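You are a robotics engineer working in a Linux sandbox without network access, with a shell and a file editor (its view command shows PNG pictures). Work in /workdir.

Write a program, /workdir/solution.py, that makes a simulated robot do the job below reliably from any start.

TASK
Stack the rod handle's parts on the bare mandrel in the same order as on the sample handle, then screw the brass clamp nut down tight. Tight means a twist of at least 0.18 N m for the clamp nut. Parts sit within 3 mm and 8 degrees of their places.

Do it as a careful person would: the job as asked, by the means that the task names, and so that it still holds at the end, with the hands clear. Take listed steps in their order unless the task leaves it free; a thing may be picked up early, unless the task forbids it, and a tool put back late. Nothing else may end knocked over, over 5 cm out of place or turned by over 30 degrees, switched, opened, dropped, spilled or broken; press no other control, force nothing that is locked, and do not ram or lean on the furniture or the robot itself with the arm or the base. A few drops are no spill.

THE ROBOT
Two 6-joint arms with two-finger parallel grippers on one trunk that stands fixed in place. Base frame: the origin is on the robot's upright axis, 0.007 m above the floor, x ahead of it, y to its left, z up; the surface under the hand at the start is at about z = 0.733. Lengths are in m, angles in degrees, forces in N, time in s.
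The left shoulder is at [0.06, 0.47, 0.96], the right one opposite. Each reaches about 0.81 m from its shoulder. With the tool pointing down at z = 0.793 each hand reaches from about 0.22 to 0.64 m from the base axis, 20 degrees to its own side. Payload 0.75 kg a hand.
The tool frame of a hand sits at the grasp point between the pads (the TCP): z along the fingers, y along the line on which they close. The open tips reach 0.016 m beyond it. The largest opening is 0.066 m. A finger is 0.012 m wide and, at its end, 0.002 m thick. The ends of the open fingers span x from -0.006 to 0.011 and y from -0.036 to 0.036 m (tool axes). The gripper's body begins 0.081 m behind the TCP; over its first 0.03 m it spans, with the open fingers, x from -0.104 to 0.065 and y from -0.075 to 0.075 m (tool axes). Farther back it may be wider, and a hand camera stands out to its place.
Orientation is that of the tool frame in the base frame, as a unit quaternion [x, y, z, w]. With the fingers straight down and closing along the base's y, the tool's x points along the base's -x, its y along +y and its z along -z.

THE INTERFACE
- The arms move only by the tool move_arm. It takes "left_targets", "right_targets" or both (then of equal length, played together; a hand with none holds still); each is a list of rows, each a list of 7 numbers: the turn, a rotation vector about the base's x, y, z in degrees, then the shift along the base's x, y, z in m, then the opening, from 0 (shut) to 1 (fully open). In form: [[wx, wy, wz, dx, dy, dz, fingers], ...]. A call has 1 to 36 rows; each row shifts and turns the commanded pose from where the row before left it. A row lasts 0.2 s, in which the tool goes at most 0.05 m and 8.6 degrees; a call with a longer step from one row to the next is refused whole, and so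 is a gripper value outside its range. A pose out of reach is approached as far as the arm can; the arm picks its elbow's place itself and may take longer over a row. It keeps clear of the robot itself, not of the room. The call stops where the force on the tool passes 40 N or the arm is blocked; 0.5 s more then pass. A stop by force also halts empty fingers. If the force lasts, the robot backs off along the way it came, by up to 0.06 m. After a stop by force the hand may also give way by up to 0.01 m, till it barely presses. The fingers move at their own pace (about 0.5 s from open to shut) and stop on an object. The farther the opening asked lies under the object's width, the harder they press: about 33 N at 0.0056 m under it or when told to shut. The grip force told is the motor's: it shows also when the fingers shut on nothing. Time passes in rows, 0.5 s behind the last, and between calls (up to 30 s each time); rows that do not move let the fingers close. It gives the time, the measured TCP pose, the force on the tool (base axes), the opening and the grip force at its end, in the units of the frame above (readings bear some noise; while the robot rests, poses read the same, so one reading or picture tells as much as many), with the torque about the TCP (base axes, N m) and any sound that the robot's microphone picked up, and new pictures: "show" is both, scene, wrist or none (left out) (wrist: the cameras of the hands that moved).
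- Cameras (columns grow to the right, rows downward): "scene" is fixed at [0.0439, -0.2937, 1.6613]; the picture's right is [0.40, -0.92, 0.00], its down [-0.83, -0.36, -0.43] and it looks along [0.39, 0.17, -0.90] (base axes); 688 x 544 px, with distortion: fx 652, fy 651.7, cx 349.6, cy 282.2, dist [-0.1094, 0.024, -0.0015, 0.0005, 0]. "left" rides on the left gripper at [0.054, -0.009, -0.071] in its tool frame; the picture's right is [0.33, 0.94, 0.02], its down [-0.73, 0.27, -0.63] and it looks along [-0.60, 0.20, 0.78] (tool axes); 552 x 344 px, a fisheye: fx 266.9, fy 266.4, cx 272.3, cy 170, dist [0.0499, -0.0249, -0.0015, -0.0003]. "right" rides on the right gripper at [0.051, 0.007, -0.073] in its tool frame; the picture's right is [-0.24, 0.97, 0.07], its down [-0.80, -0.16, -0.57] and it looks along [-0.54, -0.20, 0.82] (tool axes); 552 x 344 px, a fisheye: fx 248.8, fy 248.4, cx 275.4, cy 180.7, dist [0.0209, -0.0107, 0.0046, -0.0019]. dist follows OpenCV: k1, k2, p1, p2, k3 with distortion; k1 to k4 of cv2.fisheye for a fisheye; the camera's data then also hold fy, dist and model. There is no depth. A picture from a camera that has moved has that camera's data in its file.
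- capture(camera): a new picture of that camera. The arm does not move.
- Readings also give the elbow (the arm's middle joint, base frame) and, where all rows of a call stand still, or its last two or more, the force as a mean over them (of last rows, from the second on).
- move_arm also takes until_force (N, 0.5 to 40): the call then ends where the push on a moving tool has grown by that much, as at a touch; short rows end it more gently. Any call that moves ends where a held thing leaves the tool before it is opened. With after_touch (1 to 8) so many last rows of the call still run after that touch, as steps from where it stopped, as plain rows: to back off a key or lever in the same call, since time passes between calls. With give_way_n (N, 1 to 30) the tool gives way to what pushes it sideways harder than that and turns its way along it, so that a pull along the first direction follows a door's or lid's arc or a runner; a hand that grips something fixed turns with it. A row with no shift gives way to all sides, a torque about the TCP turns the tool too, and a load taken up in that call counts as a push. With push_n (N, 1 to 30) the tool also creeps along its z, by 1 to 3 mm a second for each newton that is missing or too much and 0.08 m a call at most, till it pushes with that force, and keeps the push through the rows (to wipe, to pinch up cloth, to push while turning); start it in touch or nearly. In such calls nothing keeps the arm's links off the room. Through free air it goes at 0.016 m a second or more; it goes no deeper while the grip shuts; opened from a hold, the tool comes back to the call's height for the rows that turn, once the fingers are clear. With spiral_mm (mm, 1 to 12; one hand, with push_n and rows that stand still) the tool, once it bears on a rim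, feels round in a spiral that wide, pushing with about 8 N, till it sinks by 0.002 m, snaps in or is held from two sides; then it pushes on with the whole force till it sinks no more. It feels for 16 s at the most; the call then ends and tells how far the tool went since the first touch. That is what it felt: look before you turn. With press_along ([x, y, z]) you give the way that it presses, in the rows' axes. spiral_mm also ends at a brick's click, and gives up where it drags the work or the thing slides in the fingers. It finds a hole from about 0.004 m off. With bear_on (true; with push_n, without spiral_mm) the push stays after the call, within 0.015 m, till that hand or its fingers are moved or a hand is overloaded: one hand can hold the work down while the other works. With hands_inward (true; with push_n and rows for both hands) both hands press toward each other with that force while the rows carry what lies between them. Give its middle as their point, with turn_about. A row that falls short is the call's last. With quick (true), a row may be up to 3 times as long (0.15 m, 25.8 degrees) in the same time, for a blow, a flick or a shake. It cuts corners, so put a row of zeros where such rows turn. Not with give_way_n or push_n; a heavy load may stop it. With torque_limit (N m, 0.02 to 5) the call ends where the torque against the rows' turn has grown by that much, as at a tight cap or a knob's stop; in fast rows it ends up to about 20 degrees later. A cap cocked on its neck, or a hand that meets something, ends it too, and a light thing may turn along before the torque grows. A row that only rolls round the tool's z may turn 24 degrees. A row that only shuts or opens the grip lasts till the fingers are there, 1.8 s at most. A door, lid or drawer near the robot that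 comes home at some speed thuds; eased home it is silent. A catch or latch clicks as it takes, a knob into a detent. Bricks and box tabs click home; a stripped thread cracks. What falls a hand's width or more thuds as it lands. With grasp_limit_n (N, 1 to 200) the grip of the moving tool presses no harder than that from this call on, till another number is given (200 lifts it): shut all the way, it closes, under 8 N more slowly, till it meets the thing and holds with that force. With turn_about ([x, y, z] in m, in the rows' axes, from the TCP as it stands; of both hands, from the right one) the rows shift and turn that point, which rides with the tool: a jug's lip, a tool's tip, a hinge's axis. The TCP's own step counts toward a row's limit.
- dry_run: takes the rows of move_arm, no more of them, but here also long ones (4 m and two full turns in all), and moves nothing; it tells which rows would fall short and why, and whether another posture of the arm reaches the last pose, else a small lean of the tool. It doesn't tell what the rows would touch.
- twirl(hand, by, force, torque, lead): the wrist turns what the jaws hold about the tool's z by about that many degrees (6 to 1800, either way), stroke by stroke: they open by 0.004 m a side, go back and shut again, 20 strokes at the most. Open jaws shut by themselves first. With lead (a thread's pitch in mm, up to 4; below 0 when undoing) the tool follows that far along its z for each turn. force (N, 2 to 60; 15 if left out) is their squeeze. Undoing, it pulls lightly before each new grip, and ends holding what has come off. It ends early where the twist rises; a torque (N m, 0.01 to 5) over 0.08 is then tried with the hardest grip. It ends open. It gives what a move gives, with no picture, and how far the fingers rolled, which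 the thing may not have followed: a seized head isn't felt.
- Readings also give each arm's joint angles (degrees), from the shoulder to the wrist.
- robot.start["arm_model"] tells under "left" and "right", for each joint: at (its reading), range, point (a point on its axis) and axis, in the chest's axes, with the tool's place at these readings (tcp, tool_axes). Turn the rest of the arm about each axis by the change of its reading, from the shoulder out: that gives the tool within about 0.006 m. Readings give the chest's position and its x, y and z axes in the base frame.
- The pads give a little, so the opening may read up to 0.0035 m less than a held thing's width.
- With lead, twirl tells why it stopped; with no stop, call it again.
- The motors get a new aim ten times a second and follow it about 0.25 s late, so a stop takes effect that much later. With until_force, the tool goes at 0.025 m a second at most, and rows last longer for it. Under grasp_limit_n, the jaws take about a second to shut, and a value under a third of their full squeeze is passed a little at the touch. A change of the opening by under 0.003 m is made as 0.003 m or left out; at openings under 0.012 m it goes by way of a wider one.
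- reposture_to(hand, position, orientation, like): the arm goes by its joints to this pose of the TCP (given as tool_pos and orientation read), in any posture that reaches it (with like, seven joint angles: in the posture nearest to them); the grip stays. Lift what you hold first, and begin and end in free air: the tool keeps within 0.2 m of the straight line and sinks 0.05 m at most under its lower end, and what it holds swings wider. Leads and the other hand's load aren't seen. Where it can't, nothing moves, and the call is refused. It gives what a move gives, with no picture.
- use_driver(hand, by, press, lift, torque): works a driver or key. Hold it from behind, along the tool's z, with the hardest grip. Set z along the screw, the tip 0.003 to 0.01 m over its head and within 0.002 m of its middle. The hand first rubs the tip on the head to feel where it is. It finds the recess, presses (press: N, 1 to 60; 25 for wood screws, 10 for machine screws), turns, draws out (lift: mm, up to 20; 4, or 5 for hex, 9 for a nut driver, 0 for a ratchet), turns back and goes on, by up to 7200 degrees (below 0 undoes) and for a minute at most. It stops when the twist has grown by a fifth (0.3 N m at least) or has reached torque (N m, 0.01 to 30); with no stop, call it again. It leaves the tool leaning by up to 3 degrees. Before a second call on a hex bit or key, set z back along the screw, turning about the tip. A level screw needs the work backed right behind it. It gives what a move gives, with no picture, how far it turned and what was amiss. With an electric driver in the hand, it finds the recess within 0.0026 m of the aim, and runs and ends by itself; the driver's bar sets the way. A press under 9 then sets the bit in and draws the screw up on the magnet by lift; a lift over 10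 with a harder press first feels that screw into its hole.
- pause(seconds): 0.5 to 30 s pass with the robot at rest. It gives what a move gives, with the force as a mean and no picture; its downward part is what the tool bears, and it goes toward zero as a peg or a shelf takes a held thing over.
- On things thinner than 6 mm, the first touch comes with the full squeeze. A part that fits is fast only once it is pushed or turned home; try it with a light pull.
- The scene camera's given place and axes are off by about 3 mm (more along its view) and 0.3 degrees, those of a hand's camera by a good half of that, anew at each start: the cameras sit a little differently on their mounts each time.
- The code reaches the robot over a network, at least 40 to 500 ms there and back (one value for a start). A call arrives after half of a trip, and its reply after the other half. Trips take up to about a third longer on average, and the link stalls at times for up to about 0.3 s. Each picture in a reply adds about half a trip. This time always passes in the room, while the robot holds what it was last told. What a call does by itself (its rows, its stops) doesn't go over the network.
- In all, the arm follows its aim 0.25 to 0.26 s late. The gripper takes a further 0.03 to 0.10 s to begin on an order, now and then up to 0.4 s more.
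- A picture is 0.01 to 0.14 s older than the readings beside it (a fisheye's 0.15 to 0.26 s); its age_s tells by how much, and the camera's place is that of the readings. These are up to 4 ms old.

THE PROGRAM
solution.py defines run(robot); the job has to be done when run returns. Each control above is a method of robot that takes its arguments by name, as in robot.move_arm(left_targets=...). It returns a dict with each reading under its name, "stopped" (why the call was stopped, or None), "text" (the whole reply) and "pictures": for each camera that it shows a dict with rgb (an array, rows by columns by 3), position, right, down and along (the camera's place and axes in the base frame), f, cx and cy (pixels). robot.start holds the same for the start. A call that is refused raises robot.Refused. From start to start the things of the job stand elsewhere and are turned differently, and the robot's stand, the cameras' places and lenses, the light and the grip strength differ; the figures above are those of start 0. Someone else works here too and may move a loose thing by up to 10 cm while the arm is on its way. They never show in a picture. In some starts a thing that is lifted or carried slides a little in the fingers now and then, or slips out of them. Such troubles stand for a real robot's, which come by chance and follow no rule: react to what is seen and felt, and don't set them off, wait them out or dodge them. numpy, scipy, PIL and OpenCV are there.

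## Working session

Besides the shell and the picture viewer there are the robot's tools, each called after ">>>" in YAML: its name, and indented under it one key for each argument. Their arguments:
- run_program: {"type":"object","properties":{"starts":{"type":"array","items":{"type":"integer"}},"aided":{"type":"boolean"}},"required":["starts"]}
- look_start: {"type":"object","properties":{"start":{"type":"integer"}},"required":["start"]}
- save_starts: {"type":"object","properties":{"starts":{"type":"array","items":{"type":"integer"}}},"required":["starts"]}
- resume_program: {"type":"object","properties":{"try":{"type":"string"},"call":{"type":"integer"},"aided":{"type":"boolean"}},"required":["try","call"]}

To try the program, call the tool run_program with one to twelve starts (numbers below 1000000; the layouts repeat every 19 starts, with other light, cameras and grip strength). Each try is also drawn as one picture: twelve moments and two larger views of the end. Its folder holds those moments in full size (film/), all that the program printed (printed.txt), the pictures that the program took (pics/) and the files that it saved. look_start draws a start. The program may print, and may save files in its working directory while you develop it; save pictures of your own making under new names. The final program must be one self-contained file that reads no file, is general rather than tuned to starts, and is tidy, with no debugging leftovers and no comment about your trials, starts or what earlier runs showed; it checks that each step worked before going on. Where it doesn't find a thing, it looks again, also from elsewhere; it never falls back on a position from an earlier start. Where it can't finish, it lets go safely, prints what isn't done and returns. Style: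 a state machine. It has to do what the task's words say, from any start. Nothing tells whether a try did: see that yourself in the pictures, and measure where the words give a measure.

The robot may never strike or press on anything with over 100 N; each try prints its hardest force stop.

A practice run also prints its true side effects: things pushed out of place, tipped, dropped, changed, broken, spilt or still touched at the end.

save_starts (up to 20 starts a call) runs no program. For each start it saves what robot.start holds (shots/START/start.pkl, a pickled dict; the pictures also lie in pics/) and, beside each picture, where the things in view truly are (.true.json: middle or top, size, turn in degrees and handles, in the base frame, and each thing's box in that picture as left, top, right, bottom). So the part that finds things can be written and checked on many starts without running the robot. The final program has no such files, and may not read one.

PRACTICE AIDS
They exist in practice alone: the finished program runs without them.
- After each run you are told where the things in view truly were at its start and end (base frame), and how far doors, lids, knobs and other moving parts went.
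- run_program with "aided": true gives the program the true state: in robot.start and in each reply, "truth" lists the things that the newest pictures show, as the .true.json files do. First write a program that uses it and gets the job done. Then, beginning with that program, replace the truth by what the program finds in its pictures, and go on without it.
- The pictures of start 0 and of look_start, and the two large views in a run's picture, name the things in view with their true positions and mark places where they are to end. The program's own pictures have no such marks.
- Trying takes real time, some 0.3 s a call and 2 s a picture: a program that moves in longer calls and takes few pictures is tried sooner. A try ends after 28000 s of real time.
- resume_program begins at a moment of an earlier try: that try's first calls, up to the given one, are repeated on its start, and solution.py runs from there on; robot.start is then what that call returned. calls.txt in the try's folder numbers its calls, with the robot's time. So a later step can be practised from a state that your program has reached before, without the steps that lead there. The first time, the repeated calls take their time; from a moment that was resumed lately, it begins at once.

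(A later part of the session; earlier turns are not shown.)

```bash
cd /workdir && sed -n 1,420p src/40_job.py
```

```text
# ---------------------------------------------------------------- the job

PARK = {"left": np.array([0.24, 0.54, 1.06]), "right": np.array([0.24, -0.54, 1.06])}
TABLE = 0.738  # its height till it has been measured
READY, HOVER = 0.012, 0.05  # heights over the mandrel's tip: to feel down from, and to look from
ROOM_TO_GRIP = 0.016
TILTS = 0, 10, 20, 30, -10, -20, -30
# Ways to take a fallen part, from those that can turn it farthest: heading towards its top (1) or its foot (-1), and tilt.
RIGHTING = (1, -32), (1, -22), (-1, 34), (1, 0), (-1, 20), (1, 20), (-1, 0)
LOOKOUTS = [(x, side * y) for side in (1, -1) for x, y in ((0.24, 0.14), (0.42, 0.12), (0.36, 0.27), (0.22, 0.33))]
SAMPLE_VIEWS = (0.19, 0.095, 25), (0.17, 0.085, 29), (0.18, 0.075, 25), (0.16, 0.1, 32)  # height, distance, tilt
NUT_OPENING = 0.046
TIGHT = 0.18  # N m
SURE, FAINT, FAINTEST = 0.45, 0.27, 0.1  # scores of sightings
PATIENCE = 30  # setbacks


def crossing(origins, points):
    """The point nearest to the lines from `origins` through `points`."""
    across = np.array([np.eye(3) - np.outer(d, d) for d in unit(np.array(points) - origins)])
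    return np.linalg.solve(across.sum(0), np.einsum("nij,nj->i", across, origins))


class Allowance:
    """Learns from hits and misses how far to aim off the tip."""

    def __init__(self):
        self.offsets = grid(np.zeros(3), 0.004, 0.00025)
        self.belief = self.learnt = self.bell([0.0003, 0], [0.001, 0.0006])

    def bell(self, middle, spread):
        return np.exp(-0.5 * (((self.offsets[..., :2] - middle[:2]) / spread) ** 2).sum(-1))

    def best(self):
        return self.offsets.reshape(-1, 3)[cv2.GaussianBlur(self.belief, (0, 0), 3).argmax()]

    def renew(self):
        """Forget the misses of an earlier grip, and allow that the new one may be far off."""
        self.belief = self.learnt / self.learnt.max() + 0.02 * self.bell([0, 0], [0.0022, 0.0009])

    def learn(self, offset, hit):
        chance = 0.6 * self.bell(offset, 0.0011)
        self.belief = self.belief * (chance if hit else 1 - chance)
        if hit:
            self.learnt = cv2.GaussianBlur(self.belief, (0, 0), 1.5)


class Job:
    """A state machine: each state is a method that returns the next state."""

    def __init__(self, robot):
        self.robot = robot
        self.arms = {side: Arm(robot, side) for side in SHOULDER}
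        self.table, self.scale = TABLE, 0.955
        self.order, self.stacked, self.kind = [], [], "stand"  # the kind is that of the wanted thing
        self.sightings, self.misses = [], []  # (score, kind, foot) of parts seen; places where the wanted one was not
        self.things, self.sure = [], SURE  # the sightings taken for true; the score that one needs to be reached for
        self.tried = []  # the places and ways in which the wanted part has been reached for in vain
        self.upset, self.axis = False, UP  # whether the wanted part may have fallen over, and how it has been seen to lie
        self.moved = False  # whether the wanted part has been stood somewhere for the working hand
        self.hand, self.setbacks, self.tight = self.arms["left"], 0, False
        self.sample = self.stand = self.tip = None
        self.allowance, self.seated, self.nut_start = Allowance(), False, 0.0

    @property
    def ceiling(self):
        return self.table + 0.33

    def size(self, kind):
        z, r = outline(kind, self.scale)
        return z[-1], r.max()

    def park(self, arm):
        if np.linalg.norm(arm.aim - PARK[arm.side]) > 0.03:
            arm.travel(PARK[arm.side], (0, 0), self.ceiling, rest=0)
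            arm.regain_aim()

    def take_turn(self, arm, opening=WIDEST):
        """Make this arm the one at work, with the other out of its way."""
        if arm is not self.hand:
            self.park(self.hand)
        self.hand, arm.opening = arm, opening

    def look(self, arm, around):
        """The hand camera's newest picture, its colours balanced on the table near `around`."""
        view = arm.view()
        view.balance(grid(at_height(around, self.table), 0.08, 0.004))
        return view, Edges(view, self.scale)

    # ------------------------------------------------------------ looking over the table

    def stack_height(self, parts):
        return STACK_BASE * self.scale + sum(self.size(kind)[0] for kind in parts)

    def fixtures(self):
        """The stand and the sample as upright cylinders: (foot, radius, height)."""
        cylinders = [(self.stand, 0.05, 0.021), (self.stand, 0.016, self.stack_height(self.stacked)), (self.stand, 0.007, 0.245),
                     (self.sample, 0.046, 0.021), (self.sample, 0.018, 0.245)]
        return [cylinder for cylinder in cylinders if cylinder[0] is not None]

    def unbarred(self, kind, feet):
        """Those of `feet` where this kind of thing has not been looked for in vain."""
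        for missed, foot in self.misses:
            feet = feet[apart(feet, foot) >= 0.04 * (missed == kind)]
        return feet

    def spot_stand(self, view, feet):
        edges, options = Edges(view, self.scale), []
        for score, foot in view.search("stand", self.unbarred("stand", feet[::2, ::2]), self.scale, 0.15):
            foot, _, agree = edges.fit("stand", foot, UP, lean=1e-3, spreads=(4, 3, 2, 2, 1, 1))
            options.append((score + agree - abs(foot[2] - self.table) / 0.2, agree, foot))
        merit, agree, foot = max(options, key=first, default=(0, 0, None))
        if merit > 0.5:
            self.stand = view.sighted(foot, self.table)
            if view is self.scene and not self.order and agree > 0.6:
                self.scale *= (view.pos[2] - self.table) / (view.pos[2] - foot[2])

    def spot_sample(self, view, feet, least=0.45):
        for _, self.sample in view.search("sample", self.unbarred("sample", feet[::2, ::2]), self.scale, least):
            return True
        return False

    def spot_parts(self, view, feet, kinds):
        """Sightings (score, kind, foot) in a view, merged with the earlier ones whose place is not shown empty."""
        taken = np.zeros_like(view.bare)
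        for cylinder in self.fixtures():
            view.cover(taken, *cylinder)

        def within(mask, kind, foot):
            return view.pick(mask, view.project(foot + outline(kind, self.scale)[0][[0, -1]].mean() * UP)) > 0

        found = [(score, kind, foot) for kind in kinds for score, foot in view.search(kind, feet, self.scale, FAINTEST if kind == self.kind else 0.15)
                 if kind in BYSTANDERS or not within(taken, kind, foot)]
        earlier = [(0.97 * score, kind, foot) for score, kind, foot in self.sightings
                   if kind in kinds and not (view is self.scene and within(view.bare, kind, foot))]
        pool, merged = found + earlier if view is self.scene else earlier + found, []
        for _, kind, foot in pool:
            same = [other for other in pool if other[1] == kind and apart(other[2], foot) < 0.02]
            if same[0][2] is foot:
                merged.append((max(map(first, same)), kind, foot))
        return merged

    def spot_newcomer(self, view, feet):
        """Take what newly hides the table for the wanted part, however it lies."""
        hidden = view.pick(np.float32(self.scene.bare > view.bare), view.project(feet + 0.012 * UP))
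        hidden = cv2.GaussianBlur(hidden * (1 - view.share("table", feet[..., None, :] + 0.012 * UP)), (0, 0), 6)
        note("   fallen", feet.reshape(-1, 3)[hidden.argmax()] * 1000, round(hidden.max(), 2))
        if hidden.max() > 0.15:
            self.sightings.append((0.6 + hidden.max() / 2, self.kind, feet.reshape(-1, 3)[hidden.argmax()]))

    def take_stock(self, view, feet):
        """Note what a view shows among `feet`, and decide anew which thing stands where."""
        if view is self.scene or self.stand is None:
            self.spot_stand(view, feet)
        if view is self.scene or self.sample is None:
            self.spot_sample(view, feet)
        unseen = Counter([*STOCK, NUT, *BYSTANDERS]) - Counter(self.stacked)
        self.sightings, self.things = self.spot_parts(view, feet, unseen), []
        missed = {kind for kind, _ in self.misses} & set(self.order[len(self.stacked):][:1])
        for score, kind, foot in sorted(self.sightings, key=lambda sighting: -sighting[0] * (1 + (sighting[1] in missed))):
            barred = [f for _, _, f in self.things] + [f for k, f in self.misses if k == kind]
            if unseen[kind] and score > min(0.25, self.sure + (kind != self.kind)) and all(apart(foot, f) > 0.02 for f in barred):
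                unseen[kind] -= 1
                self.things.append((score, kind, foot))
        cylinders = self.fixtures() + [(foot, *self.size(kind)[::-1]) for _, kind, foot in self.things if kind in LOOSE]
        for _, kind, foot in self.things:
            cylinders += [(foot + [x, y, 0], radius, height) for x, y, radius, height in np.array(BYSTANDERS.get(kind, ())) / 1000]
        self.room = Room(self.scene, self.table, [(*foot[:2], radius, self.table + height) for foot, radius, height in cylinders])

    def places(self, kind):
        things = self.things + [(1, "stand", self.stand), (1, "sample", self.sample)]
        return [foot for score, seen, foot in things if seen == kind and foot is not None and score > self.sure and abs(foot[1]) < 0.42]

    def survey(self):
        """Move both arms aside and look the table over."""
        for arm in self.arms.values():
            self.park(arm)
        view, feet = View(self.robot.capture(camera="scene")["pictures"]["scene"]), grid(BENCH + self.table * UP, BENCH_REACH, 0.002)
        view.balance(grid(BENCH + self.table * UP, (0.15, 0.25), 0.01))
        if self.kind in LOOSE and (self.upset or self.moved or self.tried):
            self.spot_newcomer(view, feet)
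        self.scene, self.axis = view, UP
        self.take_stock(view, feet)
        for kind in ("stand", "sample"):
            if not self.places(kind):
                self.kind = kind
                return self.search
        if self.tip is None or apart(self.tip, self.stand + self.stand_to_tip) > 0.012:
            if not self.stacked:
                return self.inspect_mandrel
            self.tip, self.soles = self.stand + self.stand_to_tip, self.soles[:1]
            self.way = self.posture(self.tip)
        if NUT in self.stacked:
            return self.reach_nut
        return self.choose if self.order else self.read_sample

    def register(self, view):
        """Shift a hand camera's view so that it agrees with the known places of things."""
        errors = [known - foot for _, kind, known in self.things if kind in LOOSE
                  for _, foot in view.search(kind, grid(known, 0.046, 0.002), self.scale, 0.5)[:1]]
        view.pos = view.pos + np.median(errors or [0], 0)
        return view

    def search(self):
        """Look for the wanted thing with the hand cameras. Failing that, try faint sightings, and then the old places again."""
        last = [foot[:2] for kind, foot in self.misses if kind == self.kind][-1:]
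        for x, y in sorted(LOOKOUTS, key=lambda lookout: sum(apart(lookout, foot) for foot in last)):
            arm, spot = self.arms["left" if y > 0 else "right"], np.array([x, y, self.table])
            self.take_turn(arm)
            arm.travel(at_height(spot, self.ceiling), (bearing(arm.side, spot), 0), self.ceiling, look=True)
            middle = spot + 0.08 * unit(at_height(spot - SHOULDER[arm.side], 0.0))
            middle[:2] = np.clip(middle[:2], BENCH[:2] - BENCH_REACH + 0.2, BENCH[:2] + BENCH_REACH - 0.2)
            self.take_stock(self.register(self.look(arm, middle)[0]), grid(middle, 0.2, 0.002))
            note("search", x, y, [(round(s, 2), f[:2] * 1000) for s, k, f in self.things if k == self.kind])
            if self.places(self.kind):
                return self.choose if self.kind in LOOSE else self.survey
        if self.sure > FAINTEST and self.kind in LOOSE:
            self.sure, self.upset = FAINT if self.sure == SURE else FAINTEST, True
        else:
            self.sure, self.misses = SURE, []
        raise Setback(f"the {self.kind} is not in sight")

    def read_sample(self):
        """Look at the sample handle from the side, till two views agree on the order of its parts."""
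        readings = []
        for height, short, tilt in SAMPLE_VIEWS:
            level = self.sample + height * UP
            merit, _, *way, arm = max(((*self.room.grasp(arm.side, level, WIDEST, [tilt], short), arm) for arm in self.arms.values()), key=first)
            self.take_turn(arm)
            arm.travel(level - rot(2, np.radians(way[0])) @ [short, 0, 0], way, self.ceiling, look=True)
            view = self.look(arm, self.sample)[0]
            if not self.spot_sample(view, grid(self.sample, 0.05, 0.002), 0.3):
                continue
            score, order = read_handle(view, self.sample, self.scale)
            note("sample", self.sample * 1000, round(merit, 3), round(score, 2), order == ORDER[:-1] or order)
            if score > 0.4:
                if order in readings:
                    self.order, self.misses = order + [NUT], []
                    return self.survey
                readings.append(order)
        if not readings:
            self.misses.append(("sample", self.sample))
            self.sample = None
        raise Setback("the sample is hard to read")

    # ------------------------------------------------------------ the mandrel

    def posture(self, tip):
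        """The most upright way in which the working hand can reach the tip with its elbow well bent."""
        side = self.worker.side
        ways = [(bearing(side, tip), tilt) for tilt in range(45)]
        return next((way for way in ways if stretch(side, tip + READY * UP, self.plumb.T @ attitude(*way)) < 0.585), ways[-1])

    def hover(self, contact, axes, height=HOVER):
        """Swing the working hand down to `height` over the pose of contact, and take a picture."""
        arm = self.worker
        low = contact + 0.02 * UP
        high, there = (swung(arm.side, p, within_reach(arm.side, p, axes), rise)
                       for p, rise in ((low + 0.008 * UP, height + 0.02), (low, height - 0.02)))
        poses = [(*high, 0.03), (*there, 0.025)]
        if apart(arm.pos, contact) < 0.03:
            arm.play(arm.trace([(*swung(arm.side, arm.aim, arm.aim_axes, 0.06), 0.015), *poses]), look=True)
        else:
            arm.travel(high[0], self.way, self.ceiling, poses, look=True)

    def find_foot(self, view, edges, near, reach=0.05):
        """Where the stand's foot is in a hand camera's view, or None."""
        for _, foot in view.search("stand", grid(at_height(near, self.table), reach, 0.003), self.scale, 0.15)[:1]:
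            foot, _, agree = edges.fit("stand", foot, UP, lean=0.01)
            if agree > 0.35:
                return foot
        return None

    @staticmethod
    def fit_tip(edges, near, reach, kind="tip"):
        """The tip's place, within `reach` of `near` and at its height."""
        _, tip = edges.slide(kind, near, UP, grid(np.zeros(3), reach, 0.0003))
        return edges.fit(kind, tip, UP, lean=1e-4, rise=1e-5, spreads=(1, 1, 0.8))[0]

    def inspect_mandrel(self):
        """Find the tip and the true vertical by looking at the mandrel from three places."""
        tip = self.stand + MANDREL * self.scale * UP
        arm = self.worker = min(self.arms.values(), key=lambda a: apart(SHOULDER[a.side], tip))
        self.take_turn(arm)
        self.tip, self.plumb = None, arm.level
        self.way = self.posture(tip)
        self.hover(tip, arm.level.T @ attitude(*self.way))
        leans, votes, looks = grid(np.zeros(3), 0.028, 0.0005), 0, []
        for swing in (0, -3, 6):
            if swing:
                spin = rot(2, np.radians(swing))
                arm.play(arm.trace([(SHOULDER[arm.side] + spin @ (arm.aim - SHOULDER[arm.side]), spin @ arm.aim_axes, 0.025)]), look=True)
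            view, edges = self.look(arm, tip)
            foot = self.find_foot(view, edges, tip)
            if foot is None:
                self.misses.append(("stand", self.stand))
                self.stand = None
                raise Setback("the stand is not where it was")
            score = edges.score("rod", foot + MANDREL * self.scale * UP, UP, leans.reshape(-1, 3))
            votes = votes + cv2.dilate(score.reshape(leans.shape[:2]), np.ones((7, 7)))
            looks.append((arm.pos, edges, foot))
        hands, eyes, feet = np.array([(hand, edges.view.pos, foot) for hand, edges, foot in looks]).swapaxes(0, 1)
        rod = MANDREL * self.scale * UP + leans.reshape(-1, 3)[cv2.blur(votes, (3, 3)).argmax()]
        tips = np.array([self.fit_tip(edges, foot + rod, 0.003, "rod") for _, edges, foot in looks])
        seen, level = np.array([eyes, tips, feet]) - hands, np.eye(3)
        for _ in range(3):
            eyes, tips, feet = hands + seen @ level.T
            self.tip = crossing(eyes, tips)
            self.table = self.tip[2] - MANDREL * self.scale
            feet = eyes + (feet - eyes) * (self.table - eyes[:, 2:]) / (feet - eyes)[:, 2:]
            level = swing_onto(unit(self.tip - feet.mean(0)), UP) @ level
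        self.plumb = arm.level = level @ arm.level
        self.weigh_table_height()
        self.way = self.posture(self.tip)
        note("tip", self.tip * 1000, "scale", round(self.scale, 3), "table", round(self.table, 4), np.degrees(rotvec(arm.level)), np.round(self.way), (tips - self.tip).ravel() * 1000)
        return self.rehearse

    def weigh_table_height(self):
        """Weigh the table's height under the tip against the usual one, and that at which the scene camera sees the stand there."""
        sight = self.stand - self.scene.pos
        slope, miss = sight[:2] / sight[2], (self.tip - self.scene.sighted(self.stand, self.table))[:2]
        self.table += (slope @ miss + 0.7 * (TABLE - self.table)) / (1.7 + slope @ slope)

    def rehearse(self):
        """Go down to the tip with empty fingers, to learn how far the hand strays from its readings on that way."""
        arm, axes = self.worker, self.plumb.T @ attitude(*self.way)
        self.hover(self.tip, axes)
        view, edges = self.look(arm, self.tip)
        foot = self.find_foot(view, edges, self.tip)
        if foot is None:
            self.tip = None
            raise Setback("the stand is not where it was")
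        self.tip = self.fit_tip(edges, self.tip, 0.004, "rod")
        self.rod = self.fit_tip(edges, self.tip, 0.0006) - view.sighted(foot, self.table)
        self.stand = self.scene.sighted(self.stand, self.table)
        self.stand_to_tip = self.tip - self.stand
        self.soles = []  # how far below the fingertips held parts were felt to end
        arm.go(self.tip + READY * UP, axes)
        arm.go(self.tip + 0.002 * UP, look=True)
        self.stray = self.fit_tip(Edges(arm.view(), self.scale), self.tip, 0.0018, "rod") - self.tip
        note("rehearse", self.tip * 1000, "rod", self.rod * 1000, "stray", self.stray * 1000)
        return self.survey

    # ------------------------------------------------------------ picking a part

    @property
    def opening(self):
        return 2 * self.size(self.kind)[1] + ROOM_TO_GRIP

    def choose(self):
        """Decide which part comes next, which hand takes it and how."""
        self.kind, options = self.order[len(self.stacked)], []
        for foot in self.places(self.kind):
            merit, *rest = self.room.grasp(self.worker.side, foot, self.opening, [self.way[1]], tried=self.tried)
            options.append((merit + (1 if merit > (-0.008 if self.moved else 0.002) else 0.006), *rest, self.worker, foot))
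            options += [(*self.room.grasp(arm.side, foot, self.opening, TILTS, tried=self.tried), arm, foot) for arm in self.arms.values()]
        if not options:
            return self.search
        self.take_best(options)
        self.target = self.chosen
        return self.examine if self.upset else self.approach

    def take_best(self, options):
        merit, gap, *self.grasp_way, arm, self.chosen = max(options, key=lambda option: option[0] - 0.1 * (option[1] < -0.012))
        note(self.kind, arm.side, self.chosen[:2] * 1000, np.round(self.grasp_way), round((merit + 0.5) % 1 - 0.5, 3), round(gap, 3))
        if merit < -0.5 or gap < -0.012:
            self.misses.append((self.kind, self.chosen))
            raise Setback(f"the {self.kind} cannot be reached safely")
        self.take_turn(arm, self.opening)

    def to_foot(self, axis):
        """The way from the table under the wanted part to its foot, when it rests with this axis."""
        height, radius = self.size(self.kind)
        return (height / 2 if abs(axis[2]) > 0.7 else radius) * UP - height / 2 * axis

    def lying(self, heading):
        """The axis of the wanted part when it lies on its side with its top this way."""
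        z, r = outline(self.kind, self.scale)
        return unit(unit(at_height(heading, 0.0)) + (r[-1] - r[0]) / z[-1] * UP)

    def find_fallen(self, arm, near, reach, axes):
        """Look for the wanted part resting with about one of these axes, and note its axis. Returns the view and its place."""
        view, edges = self.look(arm, near)
        shifts, fits = grid(np.zeros(3), reach, 0.001), []
        poses = [(*edges.slide(self.kind, near + self.to_foot(axis), axis, shifts), axis) for axis in axes]
        for _, foot, axis in sorted(poses, key=lambda pose: pose[0] + (abs(pose[2][2]) > 0.99))[-8:]:
            foot, lean, agree = edges.fit(self.kind, *edges.follow(self.kind, foot, axis, 0.003)[:2], lean=0.1)
            merit = agree + edges.score(self.kind, foot, lean, np.zeros((1, 3)))[0] + 0.05 * (axis is UP)
            fits.append((merit, agree, foot - self.to_foot(lean), axis if abs(axis[2]) > 0.99 else self.lying(lean)))
        _, agree, place, axis = max(fits, key=first)
        note("   lies", (place - arm.pos) * 1000, round((place[2] - self.table) * 1000), axis * 100, round(agree, 2), np.round([fit[0] for fit in fits], 2).tolist())
        clear = view.share("table", place + circle(24) * np.hypot(*self.size(self.kind)) * 1.3)
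        note("   clear", round(clear, 2))
        if not self.convincing(agree - 0.1) or clear < 0.4 or abs(place[2] - self.table) > 0.03:
            raise self.missed()
        self.axis = axis
        return view, place

    def go_over_part(self):
        self.hand.travel(self.target + max(0.12 * np.cos(np.radians(self.grasp_way[1])) ** 2, 0.08) * UP, self.grasp_way, self.ceiling, look=True)

    def examine(self):
        """See whether a part that may have fallen over stands, lies on its side or is upside down."""
        axes = [UP, *self.lying(circle(24))] + [-UP] * (self.kind in SHINY)
        self.go_over_part()
        place = self.find_fallen(self.hand, self.target, 0.035, axes)[1]
        self.hand.go(place + (self.size(self.kind)[0] + 0.04) * UP, look=True)
        place = self.find_fallen(self.hand, place, 0.016, axes)[1]
        self.target = at_height(place, self.table)
        return self.approach if self.axis is UP else self.choose_righting

    def choose_righting(self):
        """Decide how to take the fallen part, so that it can be stood up again. A plain part may stand on either end."""
        options = []
        for arm, (rank, (sign, tilt)), end in product(self.arms.values(), enumerate(RIGHTING), (1,) if self.kind in SHINY else (1, -1)):
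            merit, *rest = self.room.grasp(arm.side, self.target, self.opening, [tilt], tried=self.tried, along=end * sign * self.axis)
            options.append((merit - 0.007 * rank, *rest, arm, self.chosen))
        self.take_best(options)
```

```bash
cd /workdir && sed -n 420,808p src/40_job.py
```

```text
        self.take_best(options)
        return self.approach

    def grasp_point(self, arm, place):
        """Where the fingertips go so that the fingers lie across the part's middle."""
        middle = self.to_foot(self.axis) + self.size(self.kind)[0] / 2 * self.axis
        return place + rot(2, np.radians(arm.way[0])) @ [min(middle[2], 0.02) * np.tan(np.radians(arm.way[1])), -arm.middle, 0]

    def missed(self):
        self.misses.append((self.kind, self.chosen))
        return Setback(f"the {self.kind} is not where it was")

    def convincing(self, agree):
        """Whether this share of fitting edges is enough for the wanted part."""
        return agree > (0.38 if self.kind in SHINY else 0.52)

    def mistaken(self, view, foot):
        """Whether another kind of part, at the distance at which it looks as wide, explains the picture clearly better."""
        z, r = outline(self.kind, self.scale)
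        sight, merit = (foot + z[-1] * UP - view.pos) / (r[-1] + r.max()), {}
        for kind in LOOSE:
            z, r = outline(kind, self.scale)
            foot = view.pos + sight * (r[-1] + r.max()) - z[-1] * UP
            merit[kind] = view.likeness(kind, foot[None], self.scale)[0] * np.exp(-((foot[2] - self.table) / 0.025) ** 2)
        note("      kinds", {k[:4]: round(float(v), 2) for k, v in merit.items() if v > 0.2})
        return max(merit.values()) > max(merit[self.kind], 0.15) + 0.22

    def identify(self, arm, near, reach, rise):
        """Look for the wanted part near `near` and within `rise` of the table. Returns the view, its place and the seeming vertical."""
        if self.axis is not UP:
            return *self.find_fallen(arm, near, reach, rot(2, np.radians([-15, 0, 15])) @ self.axis), UP
        view, edges = self.look(arm, near)
        found = view.search(self.kind, grid(near, reach, 0.002), self.scale, 0.1)
        for _, foot in sorted(found, key=lambda f: apart(f[1], near) - 0.05 * f[0]) + [(0, near)]:
            foot, axis, agree = edges.follow(self.kind, foot, UP, 0.008)
            like = view.likeness(self.kind, foot[None], self.scale)[0]
            note("   part", (foot - arm.pos) * 1000, "dz", round((foot[2] - self.table) * 1000), np.degrees(axis[:2]), round(agree, 2), round(like, 2))
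            there = apart(view.sighted(foot, near[2]), near) < reach + 0.01 and abs(foot[2] - self.table) < rise
            if there and self.convincing(agree - 0.07) and agree + like > 0.8 and not self.mistaken(view, foot):
                return view, foot, axis
        raise self.missed()

    def approach(self):
        """Come down over the part in steps, looking at it from each."""
        arm, height = self.hand, self.size(self.kind)[0]
        self.tried.append((self.target, self.grasp_way))
        self.go_over_part()
        far = self.identify(arm, self.target, 0.034, 0.027)
        before = arm.pos
        arm.go(self.grasp_point(arm, far[1]) + (height + 0.025) * UP, look=True)
        view, foot, axis = self.identify(arm, far[1], 0.012, 0.017)
        moved = before - arm.pos
        upright = swing_onto(unit(moved), unit(moved + foot - far[0].sighted(far[1], foot[2]))) @ UP
        self.target, = arm.relevel(view, unit(upright * moved[2] + 4 * axis * height), foot)
        goal = self.grasp_point(arm, self.target) + 0.012 * UP
        arm.go(goal, arm.posed(goal, arm.way), via=[at_height(goal, arm.pos[2] - 0.008)])
        return self.grasp

    def grasp(self):
        """Set the open fingertips on the table on both sides of the part, and close them."""
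        arm, to_foot = self.hand, self.to_foot(self.axis)
        self.upset = True
        for attempt in range(5):
            if attempt:
                goal = (goal if attempt > 1 else arm.pos) + 0.65 * (self.grasp_point(arm, self.target) - arm.pos)
                goal[2] = arm.pos[2] + 0.006
                arm.lift(0.015, rest=0)
                arm.go(goal, arm.posed(goal, arm.way))
            touched = arm.sink(self.target[2] - 0.015)
            view, table = arm.view(), arm.pos[2] - 0.006 * np.sin(np.radians(abs(arm.way[1])))
            foot, _, agree = Edges(view, self.scale).follow(self.kind, at_height(self.target, table) + to_foot, self.axis, 0.008)
            note("   touch", touched, round((table - self.target[2]) * 1000, 1), (foot - to_foot - self.target) * 1000, round(agree, 2))
            if not (touched and self.convincing(agree)) or np.ptp([foot[2] - to_foot[2], table, self.target[2]]) > 0.013:
                raise Setback(f"the fingers do not get round the {self.kind}")
            self.target = view.sighted(foot, table + to_foot[2]) - to_foot
            off = (self.grasp_point(arm, self.target) - arm.pos) @ rot(2, np.radians(arm.way[0]))
            note("      off", off * 1000, round(arm.push, 1))
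            if abs(off[0]) < 0.0025 and abs(off[1]) < 0.004:
                break
        arm.grip(0.0, look=True, grasp_limit_n=15 if self.kind == "butt ring" else 60)
        axes = arm.level @ arm.axes
        self.held = (foot - arm.pos) @ axes * [1, 0, 1] + [0, arm.middle, 0], self.axis @ axes
        if not self.find_held(arm):
            arm.grip(self.opening)
            raise Setback(f"the {self.kind} was not caught")
        if self.axis is UP:
            foot = arm.view().sighted(arm.pos + axes @ self.held[0], arm.pos[2])
            self.seat = (foot - arm.pos) @ axes  # its foot, taken as level with the fingertips
            arm.middle = self.seat[1]
        self.tried, self.sightings = [], [sighting for sighting in self.sightings if apart(sighting[2], self.chosen) > 0.02]
        arm.lift(0.075, rest=0)
        return self.thread if self.axis is UP and arm is self.worker and arm.way[1] == self.way[1] else self.put_down

    def find_held(self, arm):
        """Measure anew how the part sits between the fingers. Returns whether it is there."""
        widths = 2 * (self.size(self.kind)[1] if self.axis is UP else outline(self.kind, self.scale)[1])
        if np.min(abs(arm.width + 0.002 - widths)) > 0.005:
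            note("   width", arm.width)
            return False
        axes, edges = arm.level @ arm.axes, Edges(arm.view(), self.scale)
        foot, axis, agree = edges.follow(self.kind, arm.pos + axes @ self.held[0], axes @ self.held[1], 0.004)
        self.held = (foot - arm.pos) @ axes, axis @ axes
        note("   held", self.held[0] * 1000, np.degrees(axis[:2]), round(agree, 2), arm.width)
        return self.convincing(agree)

    def off_centre(self):
        """How far the held part's axis lies from the middle of the pads."""
        return abs((self.seat + self.held[1] * min(self.size(self.kind)[0] / 2, 0.02))[0])

    def put_down(self):
        """Stand the held part, as upright as the hand can get it, on a free spot where it can be taken the way it needs to be."""
        arm, height = self.hand, self.size(self.kind)[0]
        tilt = np.degrees(np.arctan2(*-self.held[1][::2]))
        taker, taker_tilt = (self.worker, self.way[1]) if abs(tilt) < 100 else (arm, -32)
        spot, way = self.room.free_spot(arm.side, taker.side, self.opening, np.clip(tilt, -32, 52), taker_tilt, 0.05 if self.axis is UP else 0.11)
        note("   put down", spot[:2] * 1000, np.round(way), round(tilt))
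        arm.travel(spot + 0.06 * UP, way, self.ceiling)
        arm.go(spot + (0.02 if self.axis is UP else 0.045) * UP)
        arm.sink(spot[2] - 0.02)
        arm.grip(self.opening)
        arm.lift(height + 0.02, rest=0)
        self.moved, self.upset = True, self.axis is not UP
        self.misses = [miss for miss in self.misses if apart(miss[1], spot) > 0.045]
        return self.survey

    # ------------------------------------------------------------ threading a part on

    @property
    def sole(self):
        return np.median(self.soles[-7:] or 0.0)

    def carrying_pose(self):
        """The reading at which the held part stands plumb on the tip."""
        arm, axes = self.worker, attitude(*self.way)
        axes = swing_onto(axes @ self.held[1], UP) @ axes
        sight = axes @ (self.seat - arm.eye)
        return self.tip + self.stray - axes @ self.seat + sight * self.sole / sight[2], self.plumb.T @ axes

    def follow_held(self):
        """Allow for the part's having slid in the fingers. Returns how far it has."""
        before = self.held[0]
        if not self.find_held(self.worker):
            raise Setback(f"the {self.kind} has slipped")
        slid = self.held[0] - before
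        if np.linalg.norm(np.cross(slid, unit(before - self.worker.eye))) < 0.0007:
            return 0.0
        self.seat = self.seat + slid
        note("   SLID", slid * 1000)
        return np.linalg.norm(slid)

    def below_tip(self, height):
        """The way from the tip down the rod to this height over the table."""
        return self.rod * (height / self.rod[2] - 1)

    def follow_tip(self):
        """Allow for the stand's having moved. Unless its foot or the stack bears the old place out, the tip has to show clearly."""
        view, edges = self.look(self.worker, self.tip)
        foot = self.find_foot(view, edges, self.tip)
        guesses = [self.tip] + ([] if foot is None else [view.sighted(foot, self.table) + self.rod])
        for kind in self.stacked[-1:]:
            down = self.below_tip(self.stack_height(self.stacked[:-1]))
            score, top = edges.slide(kind, self.tip + down, UP, grid(np.zeros(3), 0.012, 0.0006))
            guesses += [top - down] * (score > 0.25)
        tips = np.array([self.fit_tip(edges, guess, 0.0015) for guess in guesses])
        near = apart(tips[:, None], np.array(guesses)) < 0.002
        clear = edges.score("tip", self.tip, UP, tips - self.tip) + 0.1 * near.sum(1) + 0.05 * near[:, 0]
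        note("   tip", (tips[clear.argmax()] - self.tip) * 1000 * (clear.max() > 0.5), ((np.array(guesses[1:] or guesses) - self.tip)[:, :2] * 1000).ravel(), foot is None, round(clear.max(), 2))
        if clear.max() > 0.5:
            self.tip = tips[clear.argmax()]
        elif all(apart(guess, self.tip) > 0.007 for guess in guesses[1:]):
            self.tip = None
            raise Setback("the stand is not where it was")

    def feel_for_tip(self, offset, depth):
        """Lower the held part at this offset from the tip. Returns whether it was stopped short of `depth`, and where."""
        arm, ahead = self.worker, rot(2, np.radians(self.way[0]))
        self.hover(*self.carrying_pose())
        self.follow_held()
        if (attitude(*self.way) @ self.held[1])[2] < np.cos(np.radians(9)) or self.off_centre() > 0.0065:
            raise Setback(f"the {self.kind} sits askew in the fingers")
        self.follow_tip()
        contact, axes = self.carrying_pose()
        goal = contact + ahead @ offset
        arm.go(goal + READY * UP, within_reach(arm.side, goal + READY * UP, axes))
        for _ in range(6):
            if self.soles and arm.pos[2] > goal[2] + 0.004 and arm.push < 6.5:
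                arm.go(at_height(goal + 0.2 * (arm.pos - goal), arm.pos[2] - 0.003), rest=1)
        stopped = arm.press(goal[2] - depth, 0.009)
        reached = (arm.pos - contact) @ ahead
        arm.shrug(0.007 * stopped, look=True)
        note("  ", "STOPPED" if stopped else "IN", reached * 1000, "drop", round(self.sole * 1000, 1))
        return stopped, reached

    def thread(self):
        """Get the rod into the held part's bore. The first part is set on the tip off its bore, to feel the height."""
        self.worker.level = self.plumb
        self.allowance.renew()
        for _ in range(10):
            if self.soles:
                stopped, reached = self.feel_for_tip(self.allowance.best(), 0.012 if self.kind == NUT else min(0.006 + self.size(self.kind)[0] / 4, 0.014))
                self.allowance.learn(reached, reached[2] < -0.0035)
                if reached[2] < -0.0045 and stopped == (self.kind == NUT):
                    return self.release
            else:
                stopped, reached = self.feel_for_tip([0, 0.005, 0], 0.014)
            if stopped and (reached[2] > -0.0035 or not self.soles):
                self.soles.append(self.sole + reached[2])
        self.tip = None
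        raise Setback(f"the {self.kind} does not go on")

    def hangs(self, foot):
        """Whether the part that was let go still has its foot here, well above the stack."""
        seen, _, agree = Edges(self.worker.view(), self.scale).follow(self.kind, foot, UP, 0.003)
        stack = self.tip[2] + self.stack_height(self.stacked) - MANDREL * self.scale
        note("   hangs", (seen - foot) * 1000, round((seen[2] - stack) * 1000), round(agree, 2))
        return self.kind != NUT and self.convincing(agree) and seen[2] > max(foot[2] - 0.012, stack + 0.015)

    def push_down(self, top):
        """Push on the top of a part that hangs on the rod, with a fingertip on each side of the rod."""
        arm, start = self.worker, top + self.stray + 0.008 * UP
        arm.go(start, within_reach(arm.side, start, self.plumb.T @ attitude(*self.way)))
        arm.grip(0.014)
        arm.press(self.tip[2] - 0.014, 0.02)

    def release(self):
        """Let go of the part, and see that it slides down the rod."""
        arm, (height, radius) = self.worker, self.size(self.kind)
        if self.follow_held() > 0.003:
            return self.thread
        foot = self.tip + (arm.pos - self.carrying_pose()[0]) * UP
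        arm.grip(2 * radius + 0.012)
        for pushes in range(3):
            self.hover(*self.carrying_pose())
            if pushes == 2 or not self.hangs(foot):
                break
            self.push_down(foot + height * UP)
        if self.on_rod() < -0.4:
            raise Setback(f"the {self.kind} is not on the stack")
        return self.count_part

    def on_rod(self):
        """How much better the hand camera shows the wanted part on the rod than the top that it would hide."""
        view, stack = self.look(self.worker, self.tip)[0], self.stack_height(self.stacked)

        def shows(kind, top):
            return view.share(OUTLINES[kind][-1][2], self.tip + self.below_tip(top) + circle(12) * 0.009)

        old = shows(["stand", *self.stacked][-1], stack)
        new = max(shows(self.kind, foot + self.size(self.kind)[0]) for foot in np.linspace(stack, self.rod[2], 25))
        note("   top", round(old, 2), round(new, 2))
        return new - old

    def look_for_slipped(self):
        """A part that has left the fingers over the mandrel may have slid onto it. Step back and see."""
        self.hover(self.tip - rot(2, np.radians(self.way[0])) @ [0.002 * self.way[1], 0, 0], self.plumb.T @ attitude(self.way[0], 0))
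        return self.count_part if self.on_rod() > 0.1 or self.hangs(self.tip - 0.01 * UP) else self.survey

    def count_part(self):
        self.stacked.append(self.kind)
        self.moved, self.upset, self.sure = False, False, SURE
        return self.survey

    # ------------------------------------------------------------ the nut

    def find_nut(self, *guesses):
        """Measure where the nut's foot is. Returns the middle of its rim in the tool frame."""
        arm = self.worker
        edges = Edges(arm.view(), self.scale)
        foot, _, agree = max((edges.follow(NUT, guess, UP, 0.012) for guess in (self.nut, *guesses)), key=itemgetter(2))
        note("   nut", (foot - self.tip) * 1000, (foot - arm.pos) * 1000, round(agree, 2))
        if agree < 0.4 or abs(foot[2] - self.nut[2]) > 0.018:
            raise Setback("the nut is not in sight")
        self.nut, self.tip = foot, at_height(foot, self.tip[2])
        return (foot + outline(NUT, self.scale)[0].mean() * UP - arm.pos) @ arm.level @ arm.axes

    def reach_nut(self):
        """Bring the open fingers down round the nut. Seen from opposite sides, it shows where the wrist's axis is."""
        arm = self.worker
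        self.take_turn(arm, NUT_OPENING)
        arm.level = self.plumb
        self.way, self.nut = self.posture(self.tip), self.tip - 0.012 * UP
        axes = self.plumb.T @ attitude(*self.way)
        self.hover(self.tip, axes)
        seen = self.look(arm, self.tip)[0].search(NUT, grid(self.nut, 0.05, 0.002), self.scale, 0.3)
        self.find_nut(*(foot for _, foot in seen[:1]))
        goal = self.tip + self.stray + 0.006 * UP
        arm.go(goal, within_reach(arm.side, goal, axes))
        arm.roll(90, look=True)
        seen = self.find_nut()
        arm.half_turn(-90, look=True)
        carried = self.held[0] + outline(NUT, self.scale)[0].mean() * self.held[1]
        self.hub = at_height((seen + self.find_nut()) / 2, carried[2] + 0.001)  # any deeper, the pads would hook under the rim
        note("hub", self.hub * 1000, arm.middle)
        arm.roll(0, look=True)
        off = arm.level @ arm.axes @ (self.find_nut() - self.hub)
        arm.go(arm.pos + off + 0.002 * UP)
        return self.tighten if self.seated else self.run_down

    def centre(self):
        """Bring the wrist's axis onto the nut, and the pads level with its rim."""
        arm = self.worker
        for _ in range(5):
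            axes, before = arm.level @ arm.axes, arm.pos
            off = self.find_nut() - self.hub
            note("centre", off * 1000, round(arm.push, 1))
            if np.hypot(*off[:2]) < 0.0013 and abs(off[2]) < 0.002:
                break
            if abs(off[1]) > 0.008:
                off[2] = 0.004  # the rim may hang on a pad, and comes off it when the hand sinks
            off = axes @ off
            arm.settle(before[2] + off[2])
            off = off + before - arm.pos
            arm.sidle(0.8 * (off - axes[:, 2] * off[2] / axes[2, 2]), look=True)

    def run_down(self):
        """Spin the nut down with a light grip, till it resists or sinks no farther."""
        arm, heights = self.worker, []
        reach = 400 / max(self.way[1], 4.5)  # a leaning hand can follow the nut only a short way
        recent = int(400 / reach)
        while len(heights) <= recent or heights[-1] < heights[-1 - recent] - 0.0006:
            arm.roll(-reach, look=True)
            self.centre()
            heights.append(self.nut[2])
            self.nut_start = max(self.nut_start, self.nut[2])
            arm.grip(0.0, grasp_limit_n=7, rest=0)
            try:
                arm.roll(reach, 9, torque_limit=0.07 + 0.002 * self.way[1], rest=1)
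            except Halted as stop:
                note("   ", stop)
                if "torque" not in str(stop):
                    raise
                break
            finally:
                arm.let_go(NUT_OPENING)
        self.seated = True
        return self.reach_nut

    def tighten(self):
        """Turn the nut on with a hard grip, till the twist stays well over what is asked, or has risen over it in two strokes."""
        arm, peaks = self.worker, [0.0]
        ample = 1.5 * TIGHT + 0.45 * np.sin(np.radians(self.way[1]))  # a leaning wrist also feels the stand's rocking
        for _ in range(4):
            arm.sidle(twist=-28, rest=0)
            arm.sidle(twist=4, look=True)
            self.centre()
            arm.grip(0.0, grasp_limit_n=60)
            arm.bear_down(6.5)
            twists = [0.0]
            while len(twists) < 17 and sum(twists[-3:]) < 3 * ample:
                arm.sidle(twist=3)
                twists.append(arm.twist)
            arm.let_go(NUT_OPENING)
            arm.sidle(twist=27 - 3 * len(twists), rest=0)
            note("tighten", np.round(twists, 2).tolist(), round((self.nut[2] - self.tip[2]) * 1000, 1), loud=True)
            peaks = sorted([*peaks, max(twists)])
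            if sum(twists[-3:]) >= 3 * ample or peaks[-2] > 1.35 * TIGHT or peaks[-1] < TIGHT / 2:
                break
        self.seated = self.tight = peaks[-1] > TIGHT and self.nut[2] < self.nut_start - 0.003
        if not self.tight:
            raise Setback("the nut is not down tight")
        arm.lift(0.05, rest=0)
        return self.finish

    # ------------------------------------------------------------ setbacks and the end

    def recover(self):
        """Get the hand clear and empty; then begin again from a fresh look, unless too much has gone wrong."""
        arm = self.hand
        if NUT in self.stacked or not arm.holding:
            arm.let_go(max(arm.opening, 0.04))
        if arm.pos[2] < self.ceiling - 0.03:
            arm.lift(0.06, rest=0)
        if arm.holding:
            self.put_down()
            self.upset = True
        if self.setbacks >= PATIENCE or self.tight:
            return self.finish
        over_tip = self.tip is not None and apart(arm.pos, self.tip) < 0.04
        return self.look_for_slipped if over_tip and self.upset and arm is self.worker and self.kind in LOOSE else self.survey

    def finish(self):
        for arm in self.arms.values():
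            self.park(arm)

    def report(self):
        missing = Counter(STOCK + [NUT]) - Counter(self.stacked)
        if missing:
            print("Not done: still to be put on the mandrel:", ", ".join(missing.elements()))
        print("Done: the handle is stacked and the nut is tight." if self.tight else "Not done: the nut is not tight.")
```

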